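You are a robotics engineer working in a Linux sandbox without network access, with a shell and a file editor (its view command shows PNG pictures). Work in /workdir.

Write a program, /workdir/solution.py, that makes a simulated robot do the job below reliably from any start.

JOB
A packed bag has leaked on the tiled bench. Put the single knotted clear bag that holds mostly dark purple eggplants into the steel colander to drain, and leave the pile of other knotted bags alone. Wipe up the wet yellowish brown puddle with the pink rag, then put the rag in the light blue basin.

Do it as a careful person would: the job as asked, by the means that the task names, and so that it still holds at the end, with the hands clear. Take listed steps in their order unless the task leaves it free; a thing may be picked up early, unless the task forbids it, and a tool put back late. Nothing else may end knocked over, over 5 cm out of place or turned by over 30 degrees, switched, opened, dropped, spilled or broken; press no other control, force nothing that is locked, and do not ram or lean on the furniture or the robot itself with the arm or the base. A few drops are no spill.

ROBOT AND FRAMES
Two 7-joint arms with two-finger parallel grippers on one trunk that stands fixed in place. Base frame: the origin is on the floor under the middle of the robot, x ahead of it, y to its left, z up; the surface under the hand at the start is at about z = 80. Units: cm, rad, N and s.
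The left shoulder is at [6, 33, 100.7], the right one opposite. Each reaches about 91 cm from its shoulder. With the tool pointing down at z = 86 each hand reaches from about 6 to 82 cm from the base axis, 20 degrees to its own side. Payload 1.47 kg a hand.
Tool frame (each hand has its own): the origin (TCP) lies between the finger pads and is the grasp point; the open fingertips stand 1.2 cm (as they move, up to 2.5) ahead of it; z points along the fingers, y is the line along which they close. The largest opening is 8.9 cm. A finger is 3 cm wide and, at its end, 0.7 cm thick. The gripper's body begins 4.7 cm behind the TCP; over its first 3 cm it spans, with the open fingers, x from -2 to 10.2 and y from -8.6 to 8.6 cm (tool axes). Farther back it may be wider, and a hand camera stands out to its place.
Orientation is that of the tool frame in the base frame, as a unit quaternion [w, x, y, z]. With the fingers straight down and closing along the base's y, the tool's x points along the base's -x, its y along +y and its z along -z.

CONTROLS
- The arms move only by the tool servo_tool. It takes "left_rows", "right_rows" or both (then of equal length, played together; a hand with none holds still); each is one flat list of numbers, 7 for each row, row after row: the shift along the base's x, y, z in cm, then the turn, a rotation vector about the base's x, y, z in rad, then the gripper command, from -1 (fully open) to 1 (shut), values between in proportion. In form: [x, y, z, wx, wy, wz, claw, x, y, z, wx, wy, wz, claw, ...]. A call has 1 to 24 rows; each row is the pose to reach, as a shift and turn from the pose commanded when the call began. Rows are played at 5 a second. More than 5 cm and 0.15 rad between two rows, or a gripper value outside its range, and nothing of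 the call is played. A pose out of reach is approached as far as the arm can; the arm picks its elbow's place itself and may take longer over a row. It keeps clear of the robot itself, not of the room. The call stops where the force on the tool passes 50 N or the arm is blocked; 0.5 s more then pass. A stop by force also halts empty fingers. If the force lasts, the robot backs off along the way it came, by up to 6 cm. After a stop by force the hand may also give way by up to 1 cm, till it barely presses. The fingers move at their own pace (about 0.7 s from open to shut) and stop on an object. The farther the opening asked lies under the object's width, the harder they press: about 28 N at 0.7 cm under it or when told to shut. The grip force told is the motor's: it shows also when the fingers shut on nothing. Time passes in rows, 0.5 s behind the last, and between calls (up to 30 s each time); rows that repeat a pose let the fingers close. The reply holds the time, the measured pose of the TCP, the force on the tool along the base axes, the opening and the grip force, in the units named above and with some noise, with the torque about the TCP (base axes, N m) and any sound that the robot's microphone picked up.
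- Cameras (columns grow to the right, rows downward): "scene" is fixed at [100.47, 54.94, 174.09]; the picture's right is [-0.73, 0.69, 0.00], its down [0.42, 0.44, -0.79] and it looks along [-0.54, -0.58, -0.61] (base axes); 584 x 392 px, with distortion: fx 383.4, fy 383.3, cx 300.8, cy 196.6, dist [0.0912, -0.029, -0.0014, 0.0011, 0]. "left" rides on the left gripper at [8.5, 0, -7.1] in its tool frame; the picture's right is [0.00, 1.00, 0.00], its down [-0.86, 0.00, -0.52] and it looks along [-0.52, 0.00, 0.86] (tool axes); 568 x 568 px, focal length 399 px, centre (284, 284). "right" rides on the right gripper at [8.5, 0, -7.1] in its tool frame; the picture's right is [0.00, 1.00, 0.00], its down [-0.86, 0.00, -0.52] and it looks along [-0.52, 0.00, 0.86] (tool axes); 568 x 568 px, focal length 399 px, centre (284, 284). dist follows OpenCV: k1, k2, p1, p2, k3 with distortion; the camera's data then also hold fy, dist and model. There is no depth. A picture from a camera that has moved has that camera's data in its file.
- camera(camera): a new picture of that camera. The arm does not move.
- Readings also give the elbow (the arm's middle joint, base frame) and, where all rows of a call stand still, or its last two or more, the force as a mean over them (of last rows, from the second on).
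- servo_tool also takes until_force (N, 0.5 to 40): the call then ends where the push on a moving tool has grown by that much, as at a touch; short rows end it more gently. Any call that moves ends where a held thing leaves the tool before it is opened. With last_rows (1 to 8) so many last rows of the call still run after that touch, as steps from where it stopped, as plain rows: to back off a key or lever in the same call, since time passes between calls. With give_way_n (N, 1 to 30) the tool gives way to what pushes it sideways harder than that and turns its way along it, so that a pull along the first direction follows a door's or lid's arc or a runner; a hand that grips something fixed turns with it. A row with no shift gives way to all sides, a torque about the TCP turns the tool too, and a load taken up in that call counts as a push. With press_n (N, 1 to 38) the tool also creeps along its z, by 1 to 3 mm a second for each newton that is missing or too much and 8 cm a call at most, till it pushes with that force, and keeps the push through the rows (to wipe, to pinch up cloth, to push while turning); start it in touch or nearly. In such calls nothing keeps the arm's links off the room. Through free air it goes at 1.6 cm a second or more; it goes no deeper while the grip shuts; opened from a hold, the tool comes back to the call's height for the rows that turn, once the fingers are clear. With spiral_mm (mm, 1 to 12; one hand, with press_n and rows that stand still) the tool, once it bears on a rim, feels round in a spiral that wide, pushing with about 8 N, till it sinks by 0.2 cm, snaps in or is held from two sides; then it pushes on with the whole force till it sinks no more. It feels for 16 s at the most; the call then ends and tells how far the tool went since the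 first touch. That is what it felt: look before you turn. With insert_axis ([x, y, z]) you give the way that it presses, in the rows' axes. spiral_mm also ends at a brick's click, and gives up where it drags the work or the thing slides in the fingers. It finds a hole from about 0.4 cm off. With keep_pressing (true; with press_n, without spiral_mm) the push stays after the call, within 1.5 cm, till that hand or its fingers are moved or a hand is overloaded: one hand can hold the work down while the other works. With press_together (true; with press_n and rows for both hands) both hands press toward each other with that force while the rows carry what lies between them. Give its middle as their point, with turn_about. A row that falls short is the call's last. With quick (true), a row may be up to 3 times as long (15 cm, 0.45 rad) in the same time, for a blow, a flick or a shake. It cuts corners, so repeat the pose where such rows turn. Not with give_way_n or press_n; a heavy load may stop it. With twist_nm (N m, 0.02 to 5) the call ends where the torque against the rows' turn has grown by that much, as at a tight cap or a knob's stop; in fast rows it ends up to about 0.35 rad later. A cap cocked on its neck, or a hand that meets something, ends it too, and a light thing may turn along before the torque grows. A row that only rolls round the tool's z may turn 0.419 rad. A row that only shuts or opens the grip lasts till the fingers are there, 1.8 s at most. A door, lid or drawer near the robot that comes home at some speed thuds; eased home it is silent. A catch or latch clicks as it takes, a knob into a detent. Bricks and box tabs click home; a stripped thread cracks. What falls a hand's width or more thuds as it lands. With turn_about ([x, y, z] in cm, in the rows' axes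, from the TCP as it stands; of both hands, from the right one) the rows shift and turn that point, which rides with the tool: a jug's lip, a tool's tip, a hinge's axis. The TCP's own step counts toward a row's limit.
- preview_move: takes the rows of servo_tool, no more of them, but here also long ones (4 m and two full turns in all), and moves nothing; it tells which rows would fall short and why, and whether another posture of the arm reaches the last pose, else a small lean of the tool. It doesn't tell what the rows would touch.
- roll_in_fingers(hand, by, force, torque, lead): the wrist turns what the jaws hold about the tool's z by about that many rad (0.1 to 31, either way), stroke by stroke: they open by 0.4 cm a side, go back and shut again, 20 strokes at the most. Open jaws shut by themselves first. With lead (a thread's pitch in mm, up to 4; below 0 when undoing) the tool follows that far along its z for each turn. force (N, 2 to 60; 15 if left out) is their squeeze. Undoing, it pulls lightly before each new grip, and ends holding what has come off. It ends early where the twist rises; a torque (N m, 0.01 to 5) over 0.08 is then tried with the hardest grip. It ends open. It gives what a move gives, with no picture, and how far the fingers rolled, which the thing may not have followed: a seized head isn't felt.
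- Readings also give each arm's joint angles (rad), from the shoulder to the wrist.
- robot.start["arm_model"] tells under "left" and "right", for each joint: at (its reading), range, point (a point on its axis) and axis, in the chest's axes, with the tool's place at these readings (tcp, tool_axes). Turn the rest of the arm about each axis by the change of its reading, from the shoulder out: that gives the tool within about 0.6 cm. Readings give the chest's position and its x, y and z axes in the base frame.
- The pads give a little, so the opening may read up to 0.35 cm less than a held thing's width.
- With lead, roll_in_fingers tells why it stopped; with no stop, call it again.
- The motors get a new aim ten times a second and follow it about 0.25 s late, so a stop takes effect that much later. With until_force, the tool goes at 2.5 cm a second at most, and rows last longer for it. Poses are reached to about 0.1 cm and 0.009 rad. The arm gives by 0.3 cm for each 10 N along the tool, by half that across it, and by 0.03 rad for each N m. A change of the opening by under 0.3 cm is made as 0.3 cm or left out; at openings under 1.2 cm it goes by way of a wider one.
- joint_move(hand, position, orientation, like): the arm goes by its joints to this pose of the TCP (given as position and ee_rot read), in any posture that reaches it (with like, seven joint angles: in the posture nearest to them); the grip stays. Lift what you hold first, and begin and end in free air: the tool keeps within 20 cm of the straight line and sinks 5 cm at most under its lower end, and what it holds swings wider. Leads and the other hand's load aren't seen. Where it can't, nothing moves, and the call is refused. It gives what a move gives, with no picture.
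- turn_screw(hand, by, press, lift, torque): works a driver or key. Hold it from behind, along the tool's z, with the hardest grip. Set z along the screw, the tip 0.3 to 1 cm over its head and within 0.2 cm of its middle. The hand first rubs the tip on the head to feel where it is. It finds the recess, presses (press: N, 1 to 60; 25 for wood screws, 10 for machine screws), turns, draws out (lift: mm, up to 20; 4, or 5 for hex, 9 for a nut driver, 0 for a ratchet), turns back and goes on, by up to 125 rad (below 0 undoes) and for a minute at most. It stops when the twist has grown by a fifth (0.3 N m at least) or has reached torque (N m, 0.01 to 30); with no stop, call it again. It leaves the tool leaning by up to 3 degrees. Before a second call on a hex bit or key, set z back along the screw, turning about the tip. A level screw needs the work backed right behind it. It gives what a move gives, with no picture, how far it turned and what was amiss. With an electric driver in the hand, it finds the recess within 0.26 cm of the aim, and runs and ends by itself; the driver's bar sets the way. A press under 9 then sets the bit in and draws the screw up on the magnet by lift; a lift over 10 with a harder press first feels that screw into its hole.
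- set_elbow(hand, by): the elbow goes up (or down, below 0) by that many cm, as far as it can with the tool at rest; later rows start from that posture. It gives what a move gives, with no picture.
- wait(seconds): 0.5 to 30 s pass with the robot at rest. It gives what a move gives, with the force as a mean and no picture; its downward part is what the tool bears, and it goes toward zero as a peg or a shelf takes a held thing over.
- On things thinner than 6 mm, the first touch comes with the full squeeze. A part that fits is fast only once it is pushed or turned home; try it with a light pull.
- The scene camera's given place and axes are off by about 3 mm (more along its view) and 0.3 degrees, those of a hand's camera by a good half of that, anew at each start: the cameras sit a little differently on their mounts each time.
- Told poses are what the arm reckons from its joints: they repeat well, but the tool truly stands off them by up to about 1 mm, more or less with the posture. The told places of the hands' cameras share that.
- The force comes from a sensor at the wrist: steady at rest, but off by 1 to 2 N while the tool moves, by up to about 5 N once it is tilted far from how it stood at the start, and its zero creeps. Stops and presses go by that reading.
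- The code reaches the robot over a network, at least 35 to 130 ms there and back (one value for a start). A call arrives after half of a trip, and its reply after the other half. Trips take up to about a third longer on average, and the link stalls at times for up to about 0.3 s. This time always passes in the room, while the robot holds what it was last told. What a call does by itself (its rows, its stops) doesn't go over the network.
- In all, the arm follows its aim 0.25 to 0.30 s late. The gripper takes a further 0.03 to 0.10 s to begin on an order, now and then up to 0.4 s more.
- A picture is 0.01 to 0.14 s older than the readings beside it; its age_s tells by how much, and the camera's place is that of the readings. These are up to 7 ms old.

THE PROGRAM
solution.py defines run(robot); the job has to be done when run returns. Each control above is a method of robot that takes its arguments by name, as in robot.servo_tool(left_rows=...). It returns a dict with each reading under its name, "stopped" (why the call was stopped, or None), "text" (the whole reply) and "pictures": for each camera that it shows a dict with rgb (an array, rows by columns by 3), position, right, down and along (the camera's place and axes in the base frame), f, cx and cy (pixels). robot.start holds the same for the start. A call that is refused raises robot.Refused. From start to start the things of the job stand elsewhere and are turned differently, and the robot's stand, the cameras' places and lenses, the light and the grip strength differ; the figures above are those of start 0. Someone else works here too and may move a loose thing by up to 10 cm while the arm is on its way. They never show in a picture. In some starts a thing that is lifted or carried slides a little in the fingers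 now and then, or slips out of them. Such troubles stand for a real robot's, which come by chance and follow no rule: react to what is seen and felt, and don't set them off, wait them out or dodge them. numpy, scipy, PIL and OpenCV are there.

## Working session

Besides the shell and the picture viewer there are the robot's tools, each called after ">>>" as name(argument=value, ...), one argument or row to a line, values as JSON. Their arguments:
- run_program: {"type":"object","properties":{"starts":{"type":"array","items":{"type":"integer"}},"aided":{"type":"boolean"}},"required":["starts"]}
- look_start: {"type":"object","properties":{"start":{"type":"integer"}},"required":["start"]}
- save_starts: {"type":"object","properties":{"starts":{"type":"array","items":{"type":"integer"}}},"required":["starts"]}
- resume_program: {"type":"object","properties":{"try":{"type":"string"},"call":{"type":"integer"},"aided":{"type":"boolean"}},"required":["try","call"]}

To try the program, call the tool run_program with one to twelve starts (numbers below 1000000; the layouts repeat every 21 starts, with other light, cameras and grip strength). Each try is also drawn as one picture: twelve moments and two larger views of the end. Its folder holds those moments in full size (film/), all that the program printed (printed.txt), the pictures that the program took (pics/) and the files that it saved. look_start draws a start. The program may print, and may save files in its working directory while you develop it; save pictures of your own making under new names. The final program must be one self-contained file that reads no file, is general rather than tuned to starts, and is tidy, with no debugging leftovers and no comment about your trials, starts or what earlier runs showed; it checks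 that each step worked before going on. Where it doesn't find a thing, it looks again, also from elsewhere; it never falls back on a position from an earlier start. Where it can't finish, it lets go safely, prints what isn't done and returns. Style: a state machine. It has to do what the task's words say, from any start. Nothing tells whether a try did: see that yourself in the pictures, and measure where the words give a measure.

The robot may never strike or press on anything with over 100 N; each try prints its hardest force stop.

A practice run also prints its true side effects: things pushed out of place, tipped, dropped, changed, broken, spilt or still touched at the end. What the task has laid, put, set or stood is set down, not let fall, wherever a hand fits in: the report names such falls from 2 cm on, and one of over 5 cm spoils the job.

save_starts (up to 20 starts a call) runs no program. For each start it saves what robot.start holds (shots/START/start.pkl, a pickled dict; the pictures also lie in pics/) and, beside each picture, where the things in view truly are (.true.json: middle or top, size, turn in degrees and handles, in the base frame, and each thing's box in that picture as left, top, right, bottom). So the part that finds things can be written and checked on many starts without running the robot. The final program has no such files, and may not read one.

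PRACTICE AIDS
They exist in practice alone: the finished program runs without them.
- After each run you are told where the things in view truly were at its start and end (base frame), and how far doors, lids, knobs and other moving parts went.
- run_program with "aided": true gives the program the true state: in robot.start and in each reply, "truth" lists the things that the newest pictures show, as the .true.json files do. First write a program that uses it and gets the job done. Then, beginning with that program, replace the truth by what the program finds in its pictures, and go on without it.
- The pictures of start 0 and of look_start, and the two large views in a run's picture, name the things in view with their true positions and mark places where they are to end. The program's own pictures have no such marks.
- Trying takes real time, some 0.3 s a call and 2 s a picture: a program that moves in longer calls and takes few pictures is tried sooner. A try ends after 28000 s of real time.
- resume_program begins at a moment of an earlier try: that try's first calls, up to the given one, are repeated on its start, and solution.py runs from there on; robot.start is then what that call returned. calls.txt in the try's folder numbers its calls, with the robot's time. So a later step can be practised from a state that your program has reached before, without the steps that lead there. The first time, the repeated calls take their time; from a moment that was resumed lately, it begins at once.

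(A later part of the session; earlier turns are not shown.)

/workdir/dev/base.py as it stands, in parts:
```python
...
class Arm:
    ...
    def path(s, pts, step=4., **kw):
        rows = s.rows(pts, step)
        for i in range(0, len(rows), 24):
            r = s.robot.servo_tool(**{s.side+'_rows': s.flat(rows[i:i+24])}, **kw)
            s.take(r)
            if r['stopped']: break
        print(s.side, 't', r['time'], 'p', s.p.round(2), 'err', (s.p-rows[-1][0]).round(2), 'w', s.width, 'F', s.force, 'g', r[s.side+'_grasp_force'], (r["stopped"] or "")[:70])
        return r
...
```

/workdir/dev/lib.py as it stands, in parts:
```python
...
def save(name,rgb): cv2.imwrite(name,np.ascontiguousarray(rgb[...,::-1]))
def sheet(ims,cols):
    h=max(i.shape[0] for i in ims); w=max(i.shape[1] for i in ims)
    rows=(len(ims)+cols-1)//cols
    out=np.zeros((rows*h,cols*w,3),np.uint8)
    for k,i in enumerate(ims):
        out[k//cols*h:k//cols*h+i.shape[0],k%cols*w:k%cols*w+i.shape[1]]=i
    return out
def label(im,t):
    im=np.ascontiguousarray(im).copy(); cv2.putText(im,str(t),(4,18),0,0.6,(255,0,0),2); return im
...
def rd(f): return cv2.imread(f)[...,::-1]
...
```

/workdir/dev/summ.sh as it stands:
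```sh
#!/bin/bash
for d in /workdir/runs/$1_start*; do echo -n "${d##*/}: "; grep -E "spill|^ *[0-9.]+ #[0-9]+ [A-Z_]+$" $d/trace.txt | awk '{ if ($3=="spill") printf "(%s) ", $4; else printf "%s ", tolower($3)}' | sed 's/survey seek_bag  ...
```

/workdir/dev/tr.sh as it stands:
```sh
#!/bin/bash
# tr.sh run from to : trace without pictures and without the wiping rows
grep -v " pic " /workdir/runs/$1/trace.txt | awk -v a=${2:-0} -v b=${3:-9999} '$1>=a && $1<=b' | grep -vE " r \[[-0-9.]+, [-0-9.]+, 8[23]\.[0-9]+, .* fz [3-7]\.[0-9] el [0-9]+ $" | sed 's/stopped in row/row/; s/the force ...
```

>>> run_program(
  starts=[0,1,3,5,6,7,8,9,10,12,13,14],
  aided=true,
)

```text
start 0: the program ran to its end; ended at 76 s after 53 calls; force stops 0; side effects: none; picture: runs/015_start0/film.png
truly, at the start (base frame, cm): knotted bag middle [37.8, -4.9, 83.4], turned -89.0 degrees; colander middle [36.0, 27.8, 86.2], turned -16.0 degrees; pink rag middle [86.5, -47.9, 80.9], its own corners [[79.8, -44.4, 80.1], [80.3, -53.7, 80.1], [94.8, -50.4, 80.1], [93.6, -41.1, 80.1]], 46% lying open; small basin middle [48.1, -58.3, 86.0], turned -89.0 degrees; knotted bag middle [32.2, -12.0, 83.9], turned -82.0 degrees; dotted cloth middle [48.0, -56.3, 80.5], its own corners [[62.8, -42.8, 80.1], [64.0, -72.1, 80.1], [32.8, -72.9, 80.1], [32.5, -40.9, 80.1]], 85% lying open
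truly, at the end (base frame, cm): knotted bag middle [36.0, 27.5, 84.6]; colander middle [36.0, 27.8, 86.2], turned -16.0 degrees; pink rag middle [86.5, -47.9, 80.9], its own corners [[79.8, -44.4, 80.1], [80.3, -53.7, 80.1], [94.8, -50.4, 80.1], [93.6, -41.1, 80.1]], 46% lying open; small basin middle [48.1, -58.3, 86.0], turned -89.0 degrees; dotted cloth middle [48.0, -56.3, 80.5], its own corners [[62.8, -42.8, 80.1], [64.0, -72.1, 80.1], [32.8, -72.9, 80.1], [32.5, -40.9, 80.1]], 85% lying open
FAULT carry_bag [37.5 -4.4 92.1  1.4 -0.   0. ]
Not done: wipe up the puddle; put the rag in the basin.

start 1: the program ran to its end; ended at 82 s after 53 calls; force stops 0; side effects: none; picture: runs/015_start1/film.png
truly, at the start (base frame, cm): knotted bag middle [37.8, 5.1, 83.4], turned -89.0 degrees; colander middle [49.9, 49.3, 86.2], turned 77.0 degrees; pink rag middle [86.5, -37.9, 80.9], its own corners [[79.8, -34.4, 80.1], [80.3, -43.7, 80.1], [94.8, -40.4, 80.1], [93.6, -31.1, 80.1]], 46% lying open; small basin middle [41.6, -38.6, 86.0], turned -177.0 degrees; knotted bag middle [32.2, -2.0, 83.9], turned -82.0 degrees; dotted cloth middle [43.7, -38.4, 80.5], its own corners [[57.7, -52.8, 80.1], [28.3, -55.0, 80.1], [26.5, -23.7, 80.1], [58.6, -22.2, 80.1]], 86% lying open
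truly, at the end (base frame, cm): knotted bag middle [50.2, 49.3, 84.6]; colander middle [49.9, 49.3, 86.2], turned 77.0 degrees; pink rag middle [86.5, -37.9, 80.9], its own corners [[79.8, -34.4, 80.1], [80.3, -43.7, 80.1], [94.8, -40.4, 80.1], [93.6, -31.1, 80.1]], 46% lying open; small basin middle [41.6, -38.6, 86.0], turned -177.0 degrees; scale bowl middle [91.0, 52.0, 101.2], turned -90.0 degrees; dial scale cradle middle [91.0, 52.0, 98.5], slid to -0.0 (shut -0.2, open 1.6); zero screw middle [91.0, 43.8, 91.0], turned to 0.0 degrees (shut -150.0, open 150.0); dial scale middle [91.0, 52.0, 88.3], turned -90.0 degrees; dotted cloth middle [43.7, -38.4, 80.5], its own corners [[57.7, -52.8, 80.1], [28.3, -55.0, 80.1], [26.5, -23.7, 80.1], [58.6, -22.2, 80.1]], 86% lying open
truly, parts that move: dial scale cradle slides from -2 (shut) to 16 (open) mm: -0 at the start, -0 to -0 on the way, -0 at the end; zero screw turns from -150 (shut) to 150 (open) degrees: 0 at the start, 0 to 0 on the way, 0 at the end
FAULT carry_bag [ 38.8  10.7 101.4   1.5  -0.    0. ]
Not done: wipe up the puddle; put the rag in the basin.

start 3: the program ran to its end; ended at 159 s after 88 calls; force stops 0; side effects: full bag was dropped, not set down; knotted bag was let fall 18 cm into its place; picture: runs/015_start3/film.png
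truly, at the start (base frame, cm): knotted bag middle [37.8, -9.9, 83.4], turned -89.0 degrees; colander middle [45.3, 25.9, 86.2], turned 86.0 degrees; pink rag middle [86.5, -52.9, 80.9], its own corners [[79.8, -49.4, 80.1], [80.3, -58.7, 80.1], [94.8, -55.4, 80.1], [93.6, -46.1, 80.1]], 46% lying open; small basin middle [51.7, -49.1, 86.0], turned 116.0 degrees; knotted bag middle [32.2, -17.0, 83.9], turned -82.0 degrees; dotted cloth middle [52.6, -50.9, 80.6], its own corners [[44.9, -69.2, 80.1], [31.4, -43.3, 80.1], [59.4, -29.4, 80.1], [71.4, -58.3, 82.3]], 83% lying open
truly, at the end (base frame, cm): knotted bag middle [42.1, 9.5, 82.4]; colander middle [45.2, 28.7, 86.2], turned 81.0 degrees; pink rag middle [86.5, -52.9, 80.9], its own corners [[79.8, -49.4, 80.1], [80.3, -58.7, 80.1], [94.8, -55.4, 80.1], [93.6, -46.1, 80.1]], 46% lying open; small basin middle [51.7, -49.1, 86.0], turned 116.0 degrees; dotted cloth middle [52.6, -50.9, 80.6], its own corners [[44.9, -69.2, 80.1], [31.4, -43.3, 80.1], [59.4, -29.4, 80.1], [71.4, -58.3, 82.3]], 83% lying open
FAULT carry_bag [ 40.6   4.8 102.6   1.5  -0.    0. ]
Giving up: too many tries to sight bag.
Not done: put the bag in the colander; wipe up the puddle; put the rag in the basin.

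start 5: the program ran to its end; ended at 81 s after 58 calls; force stops 0; side effects: none; picture: runs/015_start5/film.png
truly, at the start (base frame, cm): knotted bag middle [37.8, -14.9, 83.4], turned -89.0 degrees; colander middle [34.6, 18.2, 86.2], turned 72.0 degrees; pink rag middle [86.5, -57.9, 80.9], its own corners [[79.8, -54.3, 80.1], [80.3, -63.7, 80.1], [94.8, -60.4, 80.1], [93.6, -51.1, 80.1]], 46% lying open; small basin middle [39.2, -63.2, 86.0], turned -79.0 degrees; knotted bag middle [32.2, -22.0, 83.9], turned -82.0 degrees
truly, at the end (base frame, cm): knotted bag middle [36.2, 19.8, 86.3]; colander middle [34.6, 18.2, 86.2], turned 72.0 degrees; pink rag middle [86.5, -57.9, 80.9], its own corners [[79.8, -54.3, 80.1], [80.3, -63.7, 80.1], [94.8, -60.4, 80.1], [93.6, -51.1, 80.1]], 46% lying open; small basin middle [39.2, -63.2, 86.0], turned -79.0 degrees; dotted cloth middle [38.7, -61.1, 80.5], its own corners [[50.8, -45.5, 80.1], [57.3, -74.0, 80.1], [26.7, -80.3, 80.1], [20.5, -48.4, 79.7]], 87% lying open
FAULT carry_bag [ 36.5   4.5 103.3   1.4  -0.   -0. ]
Not done: wipe up the puddle; put the rag in the basin.

start 6: the program ran to its end; ended at 213 s after 88 calls; force stops 0; side effects: none; picture: runs/015_start6/film.png
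truly, at the start (base frame, cm): knotted bag middle [37.8, -9.9, 83.4], turned -89.0 degrees; colander middle [41.1, 26.6, 86.2], turned -166.0 degrees; pink rag middle [86.5, -52.9, 80.9], its own corners [[79.8, -49.4, 80.1], [80.3, -58.7, 80.1], [94.8, -55.4, 80.1], [93.6, -46.1, 80.1]], 46% lying open; small basin middle [31.2, -58.5, 86.0], turned -77.0 degrees; knotted bag middle [32.2, -17.0, 83.9], turned -82.0 degrees; dotted cloth middle [30.8, -56.4, 79.5], its own corners [[41.6, -40.2, 80.1], [49.6, -68.7, 80.1], [18.9, -75.3, 80.1], [15.7, -44.7, 74.2]], 80% lying open
truly, at the end (base frame, cm): knotted bag middle [37.8, -9.9, 83.4], turned -89.0 degrees; colander middle [41.1, 26.6, 86.2], turned -166.0 degrees; pink rag middle [31.4, -58.3, 82.7], its own corners [[26.0, -57.8, 81.8], [29.4, -55.1, 81.0], [35.3, -57.1, 81.2], [35.6, -56.3, 81.4]], 17% lying open; small basin middle [31.2, -58.5, 86.0], turned -77.0 degrees; dotted cloth middle [30.8, -56.4, 79.5], its own corners [[41.6, -40.2, 80.1], [49.6, -68.7, 80.1], [18.9, -75.3, 80.1], [15.7, -44.7, 74.2]], 80% lying open
FAULT lift_rag [ 80.5 -51.4  93.7   2.9   0.5  -0.1]
The job is done.

start 7: the program ran to its end; ended at 205 s after 89 calls; force stops 0; side effects: none; picture: runs/015_start7/film.png
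truly, at the start (base frame, cm): knotted bag middle [37.8, -19.9, 83.4], turned -89.0 degrees; colander middle [51.4, 25.8, 86.2], turned 7.0 degrees; pink rag middle [86.5, -62.9, 80.9], its own corners [[79.8, -59.4, 80.1], [80.3, -68.7, 80.1], [94.8, -65.4, 80.1], [93.6, -56.1, 80.1]], 46% lying open; small basin middle [43.1, -68.6, 86.0], turned 57.0 degrees; knotted bag middle [32.2, -27.0, 83.9], turned -82.0 degrees
truly, at the end (base frame, cm): knotted bag middle [37.8, -19.9, 83.4], turned -89.0 degrees; colander middle [51.4, 25.8, 86.2], turned 7.0 degrees; pink rag middle [43.0, -69.1, 82.7], its own corners [[40.6, -67.3, 80.5], [41.7, -68.8, 80.5], [48.4, -68.5, 82.0], [44.7, -66.5, 80.5]], 21% lying open; small basin middle [43.1, -68.6, 86.0], turned 57.0 degrees; dotted cloth middle [42.0, -70.4, 80.5], its own corners [[22.2, -73.0, 80.1], [37.7, -48.3, 80.1], [64.0, -65.2, 80.1], [46.1, -92.1, 80.1]], 86% lying open
FAULT lift_rag [ 70.3 -56.9 107.5   2.8   0.7  -0.2]
The job is done.

start 8: the program ran to its end; ended at 201 s after 92 calls; force stops 0; side effects: basin was pushed out of place; picture: runs/015_start8/film.png
truly, at the start (base frame, cm): knotted bag middle [37.8, -14.9, 83.4], turned -89.0 degrees; colander middle [42.5, 15.1, 86.2], turned 62.0 degrees; pink rag middle [86.5, -57.9, 80.9], its own corners [[79.8, -54.3, 80.1], [80.3, -63.7, 80.1], [94.8, -60.4, 80.1], [93.6, -51.1, 80.1]], 46% lying open; small basin middle [48.3, -54.8, 86.0], turned -167.0 degrees; knotted bag middle [32.2, -22.0, 83.9], turned -82.0 degrees
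truly, at the end (base frame, cm): knotted bag middle [37.9, -14.6, 83.4], turned -91.0 degrees; colander middle [42.5, 15.1, 86.2], turned 62.0 degrees; pink rag middle [45.6, -52.1, 84.7], its own corners [[41.4, -51.9, 82.4], [41.3, -53.9, 82.1], [50.2, -52.2, 82.0], [46.5, -50.0, 82.8]], 23% lying open; small basin middle [46.3, -51.0, 85.9], turned -37.0 degrees; dotted cloth middle [46.3, -45.7, 85.4], its own corners [[47.4, -44.7, 83.4], [54.6, -45.1, 84.8], [48.2, -39.3, 82.9], [48.3, -48.4, 82.3]], 15% lying open
FAULT inspect [ 6.250e+01 -4.700e+01  1.095e+02  3.300e+00  3.000e-01 -1.000e-01]
The job is done.

start 9: the program ran to its end; ended at 247 s after 92 calls; force stops 0; side effects: none; picture: runs/015_start9/film.png
truly, at the start (base frame, cm): knotted bag middle [37.8, 5.1, 83.4], turned -89.0 degrees; colander middle [42.8, 46.9, 86.2], turned -90.0 degrees; pink rag middle [86.5, -37.9, 80.9], its own corners [[79.8, -34.4, 80.1], [80.3, -43.7, 80.1], [94.8, -40.4, 80.1], [93.6, -31.1, 80.1]], 46% lying open; small basin middle [39.6, -43.9, 86.0], turned 113.0 degrees; knotted bag middle [32.2, -2.0, 83.9], turned -82.0 degrees
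truly, at the end (base frame, cm): knotted bag middle [37.8, 5.1, 83.4], turned -89.0 degrees; colander middle [42.8, 46.9, 86.2], turned -90.0 degrees; pink rag middle [40.2, -43.6, 82.7], its own corners [[35.2, -44.1, 81.2], [35.9, -45.8, 81.1], [43.2, -41.9, 81.1], [43.7, -42.3, 82.6]], 18% lying open; small basin middle [39.6, -43.9, 86.0], turned 113.0 degrees; dotted cloth middle [40.5, -45.8, 80.5], its own corners [[31.7, -63.7, 80.1], [20.0, -36.8, 79.0], [48.5, -24.7, 80.1], [60.8, -54.5, 80.1]], 87% lying open
FAULT wipe [ 39.7 -11.2  82.8   4.2  -0.   -0. ]
The job is done.

start 10: the program ran to its end; ended at 200 s after 91 calls; force stops 0; side effects: none; picture: runs/015_start10/film.png
truly, at the start (base frame, cm): knotted bag middle [37.8, -9.9, 83.4], turned -89.0 degrees; colander middle [37.1, 25.3, 86.2], turned 93.0 degrees; pink rag middle [86.5, -52.9, 80.9], its own corners [[79.8, -49.4, 80.1], [80.3, -58.7, 80.1], [94.8, -55.4, 80.1], [93.6, -46.1, 80.1]], 46% lying open; small basin middle [41.9, -56.1, 86.0], turned 89.0 degrees; knotted bag middle [32.2, -17.0, 83.9], turned -82.0 degrees
truly, at the end (base frame, cm): knotted bag middle [37.8, -9.9, 83.4], turned -89.0 degrees; colander middle [37.1, 25.3, 86.2], turned 93.0 degrees; pink rag middle [41.3, -55.9, 82.9], its own corners [[37.6, -54.6, 81.5], [39.1, -56.9, 80.7], [44.1, -54.6, 80.5], [42.9, -52.8, 80.8]], 20% lying open; small basin middle [41.9, -56.1, 86.0], turned 89.0 degrees; dotted cloth middle [41.9, -58.2, 80.5], its own corners [[26.8, -71.2, 80.1], [26.4, -41.7, 80.1], [57.7, -42.0, 80.1], [57.2, -74.2, 80.1]], 87% lying open
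FAULT inspect [ 55.6 -37.5 110.    3.7   0.   -0. ]
The job is done.

start 12: the program ran to its end; ended at 93 s after 60 calls; force stops 0; side effects: rag was laid on the spill, not wiped over it; picture: runs/015_start12/film.png
truly, at the start (base frame, cm): knotted bag middle [37.8, -9.9, 83.4], turned -89.0 degrees; colander middle [40.9, 19.2, 86.2], turned -137.0 degrees; pink rag middle [86.5, -52.9, 80.9], its own corners [[79.8, -49.4, 80.1], [80.3, -58.7, 80.1], [94.8, -55.4, 80.1], [93.6, -46.1, 80.1]], 46% lying open; small basin middle [44.4, -59.1, 86.0], turned -171.0 degrees; knotted bag middle [32.2, -17.0, 83.9], turned -82.0 degrees; dotted cloth middle [46.4, -58.7, 80.5], its own corners [[61.7, -71.5, 80.1], [32.9, -76.8, 80.1], [27.8, -45.9, 80.1], [59.6, -41.1, 80.1]], 86% lying open
truly, at the end (base frame, cm): knotted bag middle [37.8, -9.9, 83.4], turned -89.0 degrees; colander middle [40.9, 19.2, 86.2], turned -137.0 degrees; pink rag middle [50.1, -55.6, 84.0], its own corners [[45.9, -51.5, 82.0], [47.0, -54.2, 80.6], [52.0, -61.1, 85.5], [53.2, -50.9, 84.3]], 22% lying open; small basin middle [47.1, -55.1, 86.0], turned -92.0 degrees; dotted cloth middle [47.7, -49.5, 84.9], its own corners [[51.5, -46.1, 92.2], [61.0, -56.6, 80.1], [33.7, -53.5, 80.1], [54.2, -49.7, 88.1]], 29% lying open
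FAULT carry_rag [ 6.340e+01 -5.220e+01  1.108e+02  2.900e+00  3.000e-01 -1.000e-01]
The job is done.

start 13: the program ran to its end; ended at 154 s after 124 calls; force stops 0; side effects: basin was pushed out of place; rag was laid on the spill, not wiped over it; picture: runs/015_start13/film.png
truly, at the start (base frame, cm): knotted bag middle [37.8, -9.9, 83.4], turned -89.0 degrees; colander middle [40.8, 33.4, 86.2], turned -148.0 degrees; pink rag middle [86.5, -52.9, 80.9], its own corners [[79.8, -49.3, 80.1], [80.3, -58.7, 80.1], [94.8, -55.4, 80.1], [93.6, -46.1, 80.1]], 46% lying open; small basin middle [46.0, -55.1, 86.0], turned -139.0 degrees; knotted bag middle [32.2, -17.0, 83.9], turned -82.0 degrees
truly, at the end (base frame, cm): knotted bag middle [37.8, -9.9, 83.4], turned -89.0 degrees; colander middle [40.8, 33.4, 86.2], turned -148.0 degrees; pink rag middle [43.1, -29.4, 87.5], its own corners [[39.2, -29.2, 89.6], [40.0, -29.6, 90.3], [44.3, -27.6, 80.1], [40.4, -26.8, 80.1]], 25% lying open; small basin middle [33.3, -34.7, 85.9], turned -82.0 degrees; dotted cloth middle [47.5, -54.0, 80.3], its own corners [[68.4, -55.5, 80.1], [46.9, -76.4, 80.1], [24.1, -54.8, 80.1], [49.6, -31.4, 80.1]], 92% lying open
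FAULT carry_rag [ 55.3 -53.8 112.4   2.9   0.2  -0. ]
Giving up: too many tries to carry rag.
Not done: put the rag in the basin.

start 14: the program ran to its end; ended at 220 s after 97 calls; force stops 0; side effects: none; picture: runs/015_start14/film.png
truly, at the start (base frame, cm): knotted bag middle [37.8, -14.9, 83.4], turned -89.0 degrees; colander middle [38.7, 27.1, 86.2], turned 176.0 degrees; pink rag middle [86.5, -57.9, 80.9], its own corners [[79.8, -54.3, 80.1], [80.3, -63.7, 80.1], [94.8, -60.4, 80.1], [93.6, -51.1, 80.1]], 46% lying open; small basin middle [31.3, -64.6, 86.0], turned -17.0 degrees; knotted bag middle [32.2, -22.0, 83.9], turned -82.0 degrees
truly, at the end (base frame, cm): knotted bag middle [37.8, -14.9, 83.4], turned -89.0 degrees; colander middle [38.7, 27.1, 86.2], turned 176.0 degrees; pink rag middle [30.2, -65.4, 83.0], its own corners [[27.2, -63.2, 81.2], [28.9, -64.8, 80.6], [32.9, -68.0, 80.9], [28.6, -63.3, 81.0]], 19% lying open; small basin middle [31.3, -64.6, 86.0], turned -17.0 degrees; dotted cloth middle [29.6, -63.6, 78.8], its own corners [[19.9, -46.7, 77.0], [49.0, -53.3, 80.1], [40.4, -83.6, 80.1], [11.0, -70.2, 75.6]], 76% lying open
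FAULT wipe [ 41.3 -30.6 107.1   3.7   0.    0. ]
The job is done.
```

```bash
cd /workdir; dev/summ.sh 015 | cut -c1-420; echo; dev/tr.sh 015_start3 28 85 150 | head -70
```

```text
015_start0: survey seek_bag sight_bag grasp_bag carry_bag recover check_bag seek_bag sight_bag grasp_bag carry_bag set_bag check_bag 
015_start1: survey seek_bag sight_bag grasp_bag carry_bag recover check_bag seek_bag sight_bag grasp_bag carry_bag set_bag check_bag 
015_start10: survey RAG recover seek_rag sight_rag pinch_rag lift_rag (87.34) wipe (0.0) wipe (0.0) (0.0) END 
015_start12: survey RAG carry_rag recover check_rag seek_rag sight_rag pinch_rag lift_rag END 
015_start13: survey RAG carry_rag recover check_rag seek_rag sight_rag pinch_rag sight_rag pinch_rag lift_rag carry_rag carry_rag carry_rag carry_rag carry_rag carry_rag carry_rag carry_rag carry_rag let_go 
015_start14: survey RAG (83.41) wipe recover seek_rag sight_rag pinch_rag lift_rag (77.42) wipe (0.0) wipe (0.0) (0.0) END 
015_start3: survey seek_bag sight_bag grasp_bag carry_bag recover check_bag seek_bag sight_bag grasp_bag sight_bag grasp_bag sight_bag grasp_bag sight_bag grasp_bag sight_bag grasp_bag sight_bag grasp_bag sight_bag grasp_bag sight_bag grasp_bag sight_bag grasp_bag let_go 
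015_start5: survey seek_bag sight_bag grasp_bag carry_bag recover check_bag seek_bag sight_bag seek_bag sight_bag grasp_bag carry_bag set_bag check_bag 
015_start6: survey RAG sight_rag pinch_rag lift_rag (85.16) wipe (11.88) wipe (0.0) (0.0) END 
015_start7: survey RAG sight_rag sight_rag pinch_rag lift_rag (84.27) wipe (0.0) wipe (0.0) (0.0) END 
015_start8: survey RAG recover seek_rag sight_rag pinch_rag lift_rag (84.69) wipe (0.0) wipe (0.0) (0.0) END 
015_start9: survey RAG (85.8) wipe recover (82.11) wipe (0.0) wipe (0.0) (0.0) END 

  29.2 #18    l [40.61, 4.85, 102.65, 1.45, -0.0, 0.0] w 6.24 g 23.7 fz -1.4 el 130 
  30.9 #19    l [40.62, 4.84, 102.63, 1.45, -0.01, 0.0] w 8.9 g 0.0 fz 0.1 el 130 
  32.3 #20    l [40.62, 4.84, 102.64, 1.45, -0.01, 0.0] w 0.0 g 23.4 fz 0.1 el 130 
  32.3 #20 RECOVER
  33.6 #21    l [40.62, 4.84, 102.64, 1.45, -0.01, 0.0] w 0.0 g 22.2 fz 0.0 el 130 
  35.3 #22    l [40.62, 4.84, 102.64, 1.45, -0.01, 0.0] w 4.96 g 0.0 fz 0.0 el 130 
  36.9 #23    l [40.62, 4.84, 102.64, 1.45, -0.01, 0.0] w 8.9 g 0.0 fz 0.1 el 130 
  38.2 #24    r [43.99, -61.99, 118.02, 2.49, 0.0, 0.0] w 8.9 g 0.1 fz 0.2 el 129 
  38.2 #24 CHECK_BAG
  40.1 #25    l [45.17, 25.99, 105.03, 1.45, 0.0, -0.0] w 8.9 g 0.1 fz 0.0 el 130 
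  40.1 #26     find_bowl colander [45.3 25.6]
  40.1 #27     bag_lies_in  False
  40.1 #27 SEEK_BAG
  40.1 #28     find_bag  None
  44.0 #29    l [37.23, 4.43, 111.13, 2.41, 0.47, -0.43] w 8.9 g 0.1 fz -0.1 el 126 
  44.0 #30     find_bag  Bag[42.5 12. ] -0.90
  44.0 #30 SIGHT_BAG
  45.9 #31    l [36.99, 15.12, 103.21, 2.61, 0.58, -0.33] w 8.9 g 0.0 fz -0.3 el 121 
  45.9 #32     find_bowl colander [45.2 26. ]
  45.9 #33     find_bag  Bag[40.  10.8] -0.17
  45.9 #33 GRASP_BAG
  50.2 #34    l [39.98, 9.58, 92.06, 1.61, 0.0, 0.01] w 8.9 g 0.4 fz 1.7 el 130 
  50.2 #35     find_bag  None
  50.2 #35 SIGHT_BAG
  54.3 #36    l [34.76, 14.22, 103.09, 2.56, 0.56, -0.36] w 8.9 g 0.0 fz -0.3 el 120 
  54.3 #37     find_bowl colander [45.1 27.6]
  54.3 #38     find_bag  Bag[40.8 11.3] -0.57
  54.3 #38 GRASP_BAG
  59.6 #39    l [40.48, 10.8, 92.1, 1.0, -0.0, 0.0] w 8.9 g 0.1 fz 0.3 el 130 
  59.6 #40     find_bag  None
  60.7 #41    l [40.49, 10.86, 88.94, 1.0, -0.0, 0.0] w 8.9 g 0.0 fz 0.2 el 130 
  63.2 #42    l [40.64, 10.82, 85.88, 1.0, -0.0, 0.0] w 8.9 g 1.0 fz 5.5 el 130 row 10 (left hand): touch
  63.2 #42 SIGHT_BAG
  68.3 #43    l [35.45, 14.7, 102.99, 2.59, 0.57, -0.35] w 8.9 g 0.0 fz 0.0 el 120 
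  68.3 #44     find_bowl colander [45.  27.8]
  68.3 #45     find_bag  Bag[42.4  9.5] -0.41
  68.3 #45 GRASP_BAG
  73.4 #46    l [42.27, 9.54, 91.98, 1.16, -0.0, 0.0] w 8.9 g 0.0 fz 0.6 el 130 
  73.4 #47     find_bag  None
  73.4 #47 SIGHT_BAG
  78.1 #48    l [37.09, 13.0, 103.2, 2.57, 0.56, -0.36] w 8.9 g 0.0 fz -0.3 el 123 
  78.1 #49     find_bowl colander [45.2 27.7]
  78.1 #50     find_bag  Bag[42.6  9.7] -0.50
  78.1 #50 GRASP_BAG
  83.3 #51    l [42.61, 9.61, 91.99, 1.07, 0.0, 0.0] w 8.9 g 0.0 fz 0.3 el 130 
  83.3 #52     find_bag  None
  84.4 #53    l [42.68, 9.66, 89.04, 1.07, -0.0, -0.0] w 8.9 g 0.0 fz 0.4 el 130 
```

```bash
cd /workdir/dev && python - <<'EOF'
from lib import *
fs=sorted(glob.glob('/workdir/runs/015_start3/pics/*_left.png'))[4:16]
save('/workdir/pics/t6.png',sheet([label(cv2.resize(rd(f),None,fx=.6,fy=.6,interpolation=cv2.INTER_AREA),os.path.basename(f)[:3]) for f in fs],4))
EOF
```

```text
(no output)
```

View /workdir/pics/t6.png

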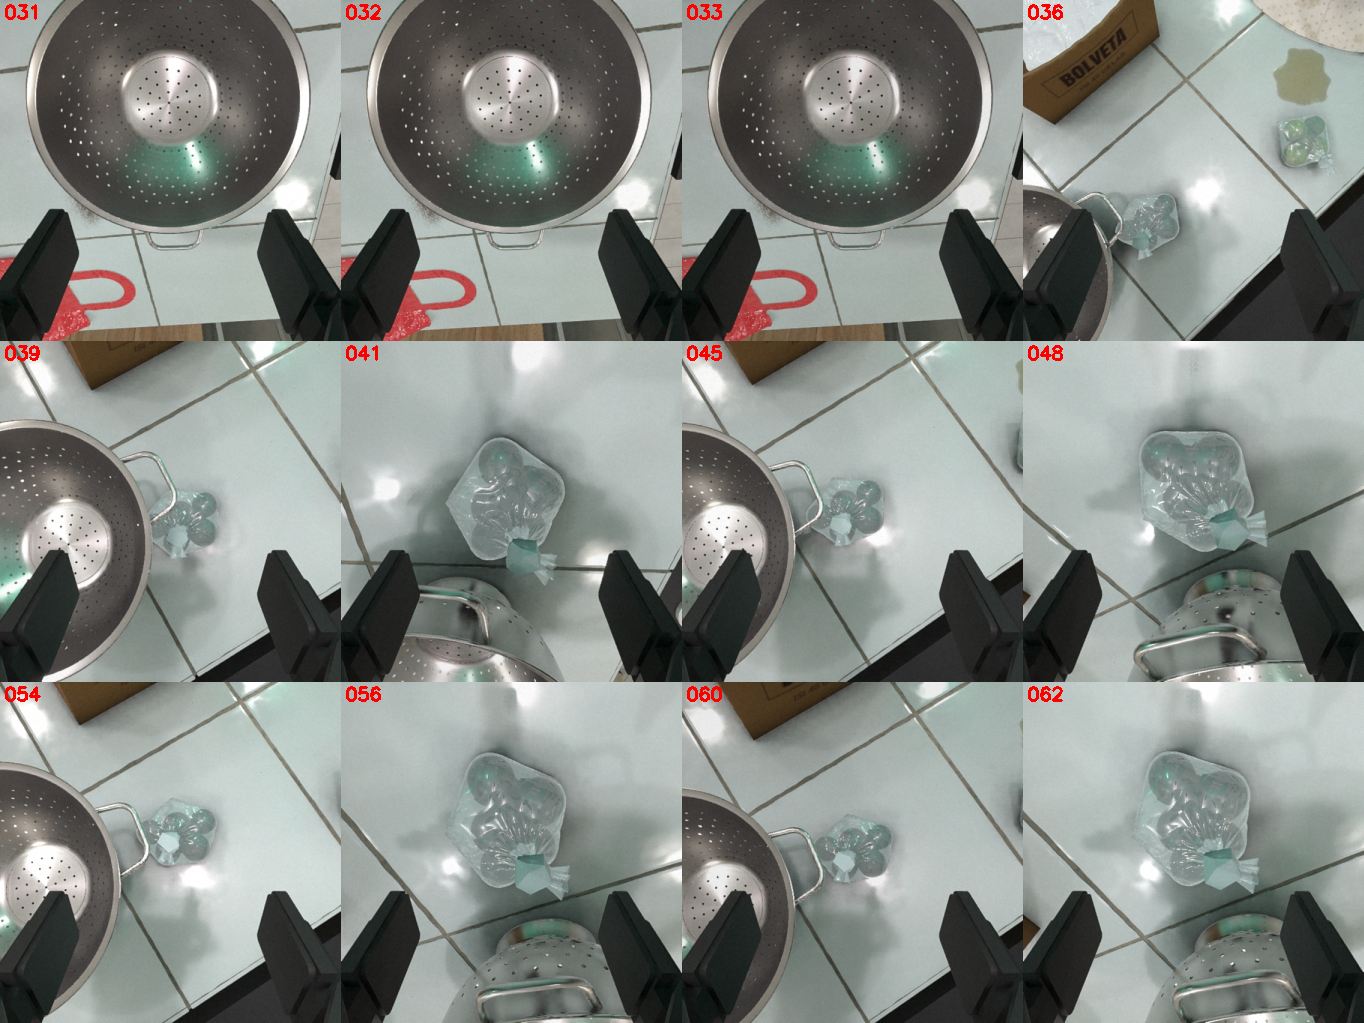

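```bash
cd /workdir; for s in 8 12 13; do echo == $s; dev/tr.sh 015_start$s 24 75 150 | awk '/RECOVER/{f=1} f' | grep -v "   l \[" | head -26; done; cd dev; python - <<'EOF'
from lib import *
ims=[]
for s,sl in ((8,slice(3,7)),(12,slice(5,9)),(13,slice(5,13))):
    fs=sorted(glob.glob(f'/workdir/runs/015_start{s}/pics/*_right.png'))[sl]
    ims+=[label(cv2.resize(rd(f),None,fx=.6,fy=.6,interpolation=cv2.INTER_AREA),f'{s} '+os.path.basename(f)[:3]) for f in fs]
save('/workdir/pics/t6.png',sheet(ims,4))
EOF
```

```text
== 8
  35.4 #21 RECOVER
  37.8 #23    r [62.46, -46.95, 109.51, 3.28, 0.29, -0.09] w 0.0 g 17.7 fz 0.0 el 129 
  39.4 #24    r [62.46, -46.94, 109.52, 3.28, 0.29, -0.09] w 5.0 g 0.0 fz 0.1 el 129 
  41.0 #25    r [62.45, -46.95, 109.51, 3.28, 0.29, -0.09] w 8.88 g 0.0 fz -0.3 el 129 
  41.0 #25 SEEK_RAG
  41.0 #26     find_rag  pts[ 62.7 -48.4] [16.8 12.5]
  41.0 #26 SIGHT_RAG
  42.8 #27    r [62.73, -48.41, 106.06, 2.87, 0.0, 0.0] w 8.88 g 0.0 fz 0.6 el 125 
  42.8 #28     find_bowl basin [ 47.8 -55.6]
  42.8 #29     find_rag  pts[ 63.3 -48.5] [16.8 13.5]
  42.8 #29 PINCH_RAG
  45.0 #30    r [63.3, -48.54, 94.97, 2.88, 0.0, 0.0] w 8.88 g 0.0 fz 0.1 el 124 
  45.0 #31     find_rag  pts[ 63.  -48.6] [17.7 13.5]
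  47.6 #32    r [63.36, -48.53, 88.05, 3.61, 0.0, -0.01] w 8.88 g 0.1 fz 0.3 el 123 
  48.4 #33    r [63.34, -48.56, 88.07, 3.61, 0.0, -0.01] w 8.88 g 0.0 fz 0.4 el 123 
  52.1 #34    r [63.36, -48.48, 81.37, 3.61, 0.0, -0.01] w 8.88 g 0.0 fz 0.9 el 121 row 15 (right hand): touch
  55.9 #35 LIFT_RAG
  59.5 #36    r [63.18, -48.55, 109.52, 3.61, -0.0, -0.0] w 0.57 g 14.7 fz -1.0 el 124 
  59.5 #37     pink_at_fingertips  True
  59.5 #37 INSPECT
  61.9 #38    r [53.62, -40.9, 110.0, 3.7, 0.0, -0.0] w 0.57 g 13.9 fz -0.5 el 130 
  65.5 #40     spill 84.69
  65.5 #40 WIPE
  67.3 #42     find_bowl basin [ 49.4 -54.9]
  70.8 #43    r [41.18, -30.77, 87.11, 3.7, 0.0, -0.0] w 0.57 g 13.6 fz 0.8 el 129 
  73.2 #44    r [41.28, -30.79, 83.66, 3.7, 0.0, -0.0] w 0.57 g 14.3 fz 1.6 el 130 row 9 (right hand): touch
== 12
  38.9 #22 RECOVER
  41.4 #24    r [63.43, -52.23, 110.76, 2.9, 0.33, -0.08] w 0.0 g 20.4 fz -0.1 el 128 
  43.0 #25    r [63.43, -52.23, 110.76, 2.9, 0.33, -0.08] w 4.96 g 0.0 fz -0.1 el 128 
  44.7 #26    r [63.43, -52.23, 110.76, 2.9, 0.33, -0.08] w 8.83 g 0.1 fz -0.2 el 128 
  44.7 #26 CHECK_RAG
  46.3 #27    r [44.66, -58.13, 110.08, 2.9, 0.01, 0.0] w 8.83 g 0.0 fz 0.3 el 130 
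  46.3 #28     find_bowl basin [ 44.6 -59.1]
  46.3 #29     rag_lies_in  False
  46.3 #29 SEEK_RAG
  46.3 #30     find_rag  pts[ 64.4 -53. ] [16.5  9.5]
  46.3 #30 SIGHT_RAG
  49.3 #31    r [64.32, -53.14, 106.1, 2.81, -0.01, -0.0] w 8.83 g 0.2 fz -0.2 el 122 
  49.3 #32     find_bowl basin [ 44.7 -58.3]
  49.3 #33     find_rag  pts[ 64.4 -53.7] [16.5  9. ]
  49.3 #33 PINCH_RAG
  51.6 #34    r [64.51, -53.67, 94.88, 2.8, -0.0, 0.0] w 8.83 g 0.1 fz 0.1 el 122 
  51.6 #35     find_rag  pts[ 64.  -53.6] [17.2  9.2]
  53.8 #36    r [64.38, -53.62, 88.0, 3.18, -0.0, -0.0] w 8.83 g 0.0 fz 0.2 el 121 
  54.6 #37    r [64.38, -53.61, 88.03, 3.19, 0.0, 0.0] w 8.83 g 0.1 fz 0.0 el 121 
  58.4 #38    r [64.38, -53.6, 81.41, 3.19, 0.0, 0.0] w 8.9 g 0.4 fz 1.2 el 119 row 15 (right hand): touch
  62.3 #39 LIFT_RAG
  65.9 #40    r [63.78, -53.41, 109.48, 3.18, -0.0, 0.0] w 0.67 g 18.7 fz -0.9 el 121 
  65.9 #41     pink_at_fingertips  True
  65.9 #41 CARRY_RAG
  65.9 #42     find_bowl basin None
  65.9 #43     find_bowl basin None
== 13
  38.3 #22 RECOVER
  40.8 #24    r [55.3, -53.82, 112.45, 2.9, 0.16, -0.04] w 0.0 g 22.5 fz 0.6 el 129 
  42.5 #25    r [55.3, -53.82, 112.45, 2.9, 0.16, -0.04] w 5.0 g 0.0 fz 0.4 el 129 
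  44.2 #26    r [55.3, -53.82, 112.45, 2.9, 0.16, -0.04] w 8.87 g 0.2 fz 0.5 el 129 
  44.2 #26 CHECK_RAG
  45.5 #27    r [46.42, -55.63, 109.95, 2.9, 0.01, -0.0] w 8.87 g 0.0 fz -0.3 el 130 
  45.5 #28     find_bowl basin [ 45.7 -55.3]
  45.5 #29     rag_lies_in  False
  45.5 #29 SEEK_RAG
  45.5 #30     find_rag  pts[ 52.6 -54.2] [19.8 10.2]
  45.5 #30 SIGHT_RAG
  47.9 #31    r [52.39, -54.47, 106.13, 2.71, -0.01, 0.0] w 8.87 g 0.0 fz 0.2 el 129 
  47.9 #32     find_bowl basin [ 46.  -55.5]
  47.9 #33     find_rag  pts[ 55.2 -53. ] [15.  13.2]
  47.9 #33 PINCH_RAG
  50.3 #34    r [55.31, -52.9, 95.02, 2.76, 0.0, -0.0] w 8.87 g 0.2 fz 0.0 el 127 
  50.3 #35     find_rag  pts[ 51.2 -53. ] [22.5 18.2]
  50.3 #35 SIGHT_RAG
  52.1 #36    r [55.19, -52.96, 105.98, 2.76, 0.0, -0.0] w 8.87 g 0.0 fz 0.2 el 128 
  52.1 #37     find_bowl basin [ 46.  -55.5]
  52.1 #38     find_rag  pts[ 54.8 -53.4] [16.5 13. ]
  52.1 #38 PINCH_RAG
  53.9 #39    r [54.76, -53.42, 94.97, 2.74, -0.0, 0.0] w 8.87 g 0.1 fz 0.3 el 128 
  53.9 #40     find_rag  pts[ 51.4 -52.5] [22.  19.2]
  55.8 #41    r [55.91, -53.88, 88.0, 2.78, -0.0, -0.0] w 8.87 g 0.0 fz 0.3 el 125 
  56.8 #42    r [55.9, -53.87, 88.0, 2.78, -0.0, 0.0] w 8.87 g 0.0 fz 0.1 el 125 
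```

View /workdir/pics/t6.png

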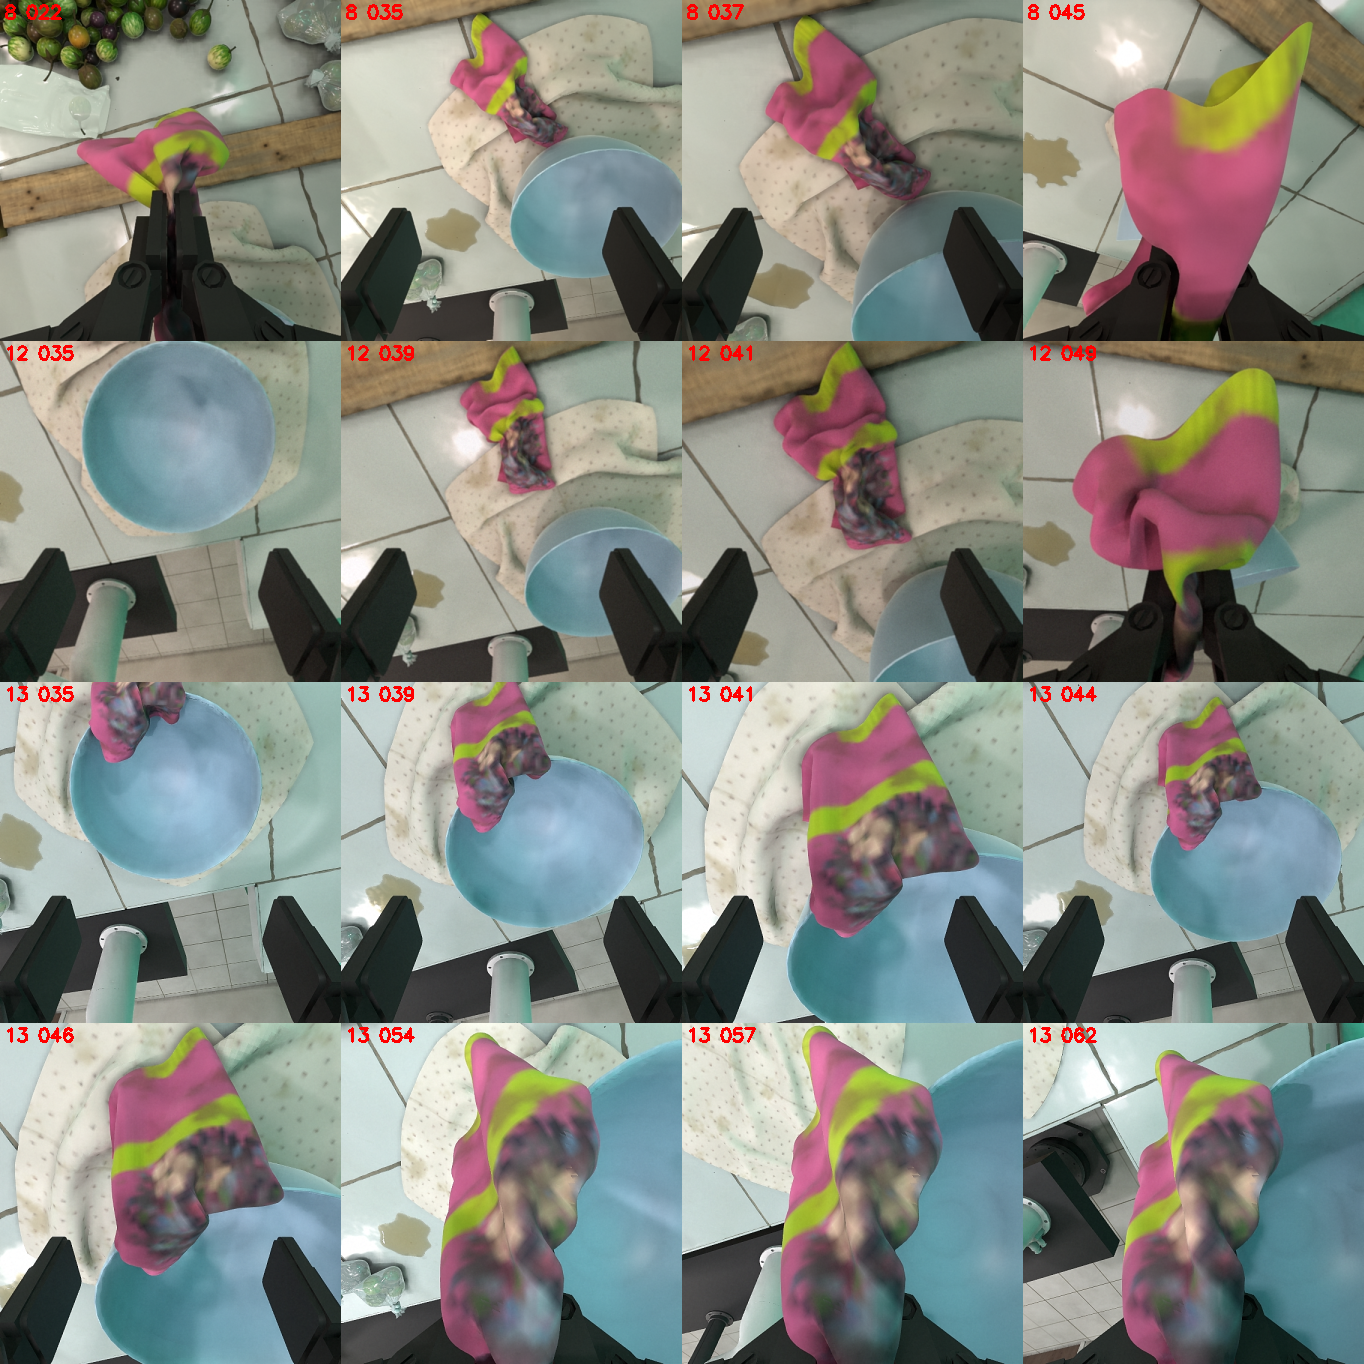

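```bash
cd /workdir; dev/tr.sh 015_start13 55 85 150 | grep -v "   l \[" | head -12; for s in 6 7 10 14; do echo == $s; dev/tr.sh 015_start$s 24 125 130 | awk '/PINCH_RAG/{n++} n>=1 && $1>30' | grep -v "   l \[" | awk '/PINCH_RAG/{f=1} f{print} /pink_at/{if(f) exit}'; done; echo; for d in runs/014_start1*; do grep -B6 -A1 "LIFT_RAG" $d/trace.txt | grep " r \[" | awk '{for(i=1;i<=NF;i++) if($i=="fz") printf "%s ", $(i+1)}'; grep -A1 INSPECT $d/trace.txt | grep " r \[" | awk '{for(i=1;i<=NF;i++) if($i=="fz") printf "| %s ", $(i+1)}'; echo; done
```

```text
  55.8 #41    r [55.91, -53.88, 88.0, 2.78, -0.0, -0.0] w 8.87 g 0.0 fz 0.3 el 125 
  56.8 #42    r [55.9, -53.87, 88.0, 2.78, -0.0, 0.0] w 8.87 g 0.0 fz 0.1 el 125 
  60.5 #43    r [55.94, -53.87, 81.83, 2.78, -0.0, -0.0] w 8.87 g 0.4 fz 1.8 el 123 row 15 (right hand): touch
  63.2 #44    r [56.36, -54.08, 84.08, 2.78, -0.0, -0.04] w 5.03 g 23.0 fz 17.5 el 124 
  63.2 #44 LIFT_RAG
  66.7 #45    r [55.82, -53.69, 108.86, 2.78, -0.0, 0.0] w 0.83 g 28.0 fz -1.1 el 127 
  66.7 #46     pink_at_fingertips  True
  66.7 #46 CARRY_RAG
  66.7 #47     find_bowl basin [ 38.8 -65.7]
  69.7 #48    r [38.78, -65.73, 114.01, 2.78, -0.0, 0.0] w 0.83 g 28.4 fz -0.9 el 130 
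  69.7 #49     find_bowl basin None
  71.3 #50    r [38.1, -65.38, 109.02, 2.78, 0.19, -0.07] w 0.83 g 27.9 fz -0.8 el 129 
== 6
  38.9 #23 PINCH_RAG
  41.4 #24    r [77.82, -51.86, 95.09, 2.89, 0.29, -0.07] w 8.88 g 0.1 fz -0.2 el 117 
  41.4 #25     find_rag  pts[ 80.7 -52.6] [19.8  9.5]
  44.1 #26    r [78.81, -51.82, 85.86, 2.88, 0.23, -0.07] w 8.88 g 0.1 fz -0.2 el 112 
  45.0 #27    r [78.81, -51.83, 85.9, 2.88, 0.23, -0.07] w 8.88 g 0.0 fz -0.1 el 112 
  47.2 #28    r [78.8, -51.88, 83.21, 2.88, 0.23, -0.06] w 8.88 g 0.5 fz 0.4 el 112 row 8 (right hand): touch
  50.8 #29    r [78.87, -51.57, 84.43, 2.89, 0.24, -0.07] w 0.48 g 18.1 fz 6.0 el 112 
  50.8 #29 LIFT_RAG
  54.3 #30    r [72.82, -50.35, 109.34, 2.89, 0.23, -0.07] w 0.48 g 18.3 fz -0.9 el 120 
  54.3 #31     pink_at_fingertips  True
== 7
  40.8 #26 PINCH_RAG
  43.2 #27    r [71.17, -57.37, 95.14, 2.78, 0.05, -0.02] w 8.88 g 0.1 fz 0.0 el 115 
  43.2 #28     find_rag  pts[ 71.  -57.3] [18.2 13.2]
  46.1 #29    r [71.04, -57.28, 87.89, 2.94, 0.0, 0.0] w 8.88 g 0.1 fz 0.3 el 113 
  47.0 #30    r [71.04, -57.27, 87.89, 2.94, 0.0, 0.0] w 8.88 g 0.0 fz 0.2 el 113 
  50.3 #31    r [71.11, -57.28, 82.99, 2.94, 0.0, 0.0] w 8.88 g 0.1 fz 1.1 el 112 row 12 (right hand): touch
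  54.8 #32    r [71.23, -57.44, 84.27, 2.94, 0.01, -0.01] w 0.44 g 23.6 fz 6.4 el 113 
  54.8 #32 LIFT_RAG
  58.4 #33    r [63.49, -54.46, 109.33, 2.94, -0.0, 0.0] w 0.44 g 24.2 fz -0.4 el 122 
  58.4 #34     pink_at_fingertips  True
== 10
  46.4 #29 PINCH_RAG
  48.0 #30    r [55.25, -37.24, 95.0, 3.06, -0.0, -0.0] w 8.88 g 0.0 fz -0.1 el 129 
  48.0 #31     find_rag  pts[ 55.2 -37.5] [16.2 15.5]
  50.9 #32    r [55.42, -37.31, 87.95, 3.93, 0.0, -0.0] w 8.88 g 0.1 fz 0.0 el 128 
  53.5 #33    r [55.37, -37.34, 83.15, 3.93, 0.0, -0.0] w 8.88 g 0.0 fz 0.1 el 127 
  56.7 #34    r [55.37, -37.34, 83.19, 3.93, 0.0, -0.0] w 0.4 g 28.3 fz 1.5 el 127 
  56.7 #34 LIFT_RAG
  60.1 #35    r [55.28, -37.3, 109.95, 3.93, 0.0, -0.0] w 0.4 g 27.9 fz -0.1 el 130 
  60.1 #36     pink_at_fingertips  True
== 14
  55.2 #35 PINCH_RAG
  56.6 #36    r [39.64, -32.34, 94.96, 3.16, -0.0, 0.0] w 8.88 g 0.1 fz -0.4 el 126 
  56.6 #37     find_rag  pts[ 39.5 -32.5] [16.  12.2]
  59.1 #38    r [39.68, -32.47, 87.99, 3.68, -0.0, -0.0] w 8.88 g 0.1 fz 0.1 el 128 
  61.7 #39    r [39.66, -32.43, 83.15, 3.68, -0.0, -0.0] w 8.88 g 0.0 fz -0.1 el 130 
  64.9 #40    r [39.68, -32.53, 83.17, 3.68, -0.0, -0.0] w 0.4 g 20.8 fz 0.1 el 130 
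  64.9 #40 LIFT_RAG
  68.3 #41    r [39.65, -32.55, 109.93, 3.68, -0.0, -0.0] w 0.4 g 21.1 fz -0.3 el 127 
  68.3 #42     pink_at_fingertips  True

0.3 0.0 1.4 7.3 0.1 | 0.3 | 0.5 | -0.2 
0.5 -0.3 1.5 7.0 -0.2 | 0.4 | -0.3 | -0.1 
0.0 0.1 1.3 7.5 -0.2 | -0.2 | -0.2 | -0.1 
0.5 -0.2 1.2 6.9 -0.1 | -0.2 | -0.1 | 0.3 
-0.4 -0.4 1.0 7.8 -0.6 | -0.3 | -0.5 | -0.5 
0.4 0.4 1.6 6.8 0.1 | 0.0 | 0.4 | 0.6 | 0.5 | 0.8 
0.3 0.2 1.5 6.9 0.1 | -0.1 | -0.1 | -0.2 
0.2 0.2 1.2 7.1 -0.1 | 0.2 | 0.3 | 0.5 
0.4 0.2 0.6 8.3 0.5 | 0.2 | 0.1 | -0.4 
0.8 0.3 1.2 7.0 -0.3 | 0.0 | -0.1 | -0.1 
0.3 0.5 1.4 8.1 0.1 | -0.3 | -0.5 | -0.5 
-0.4 0.5 1.9 8.4 -0.2 | -0.1 | -0.3 | -0.5 
```

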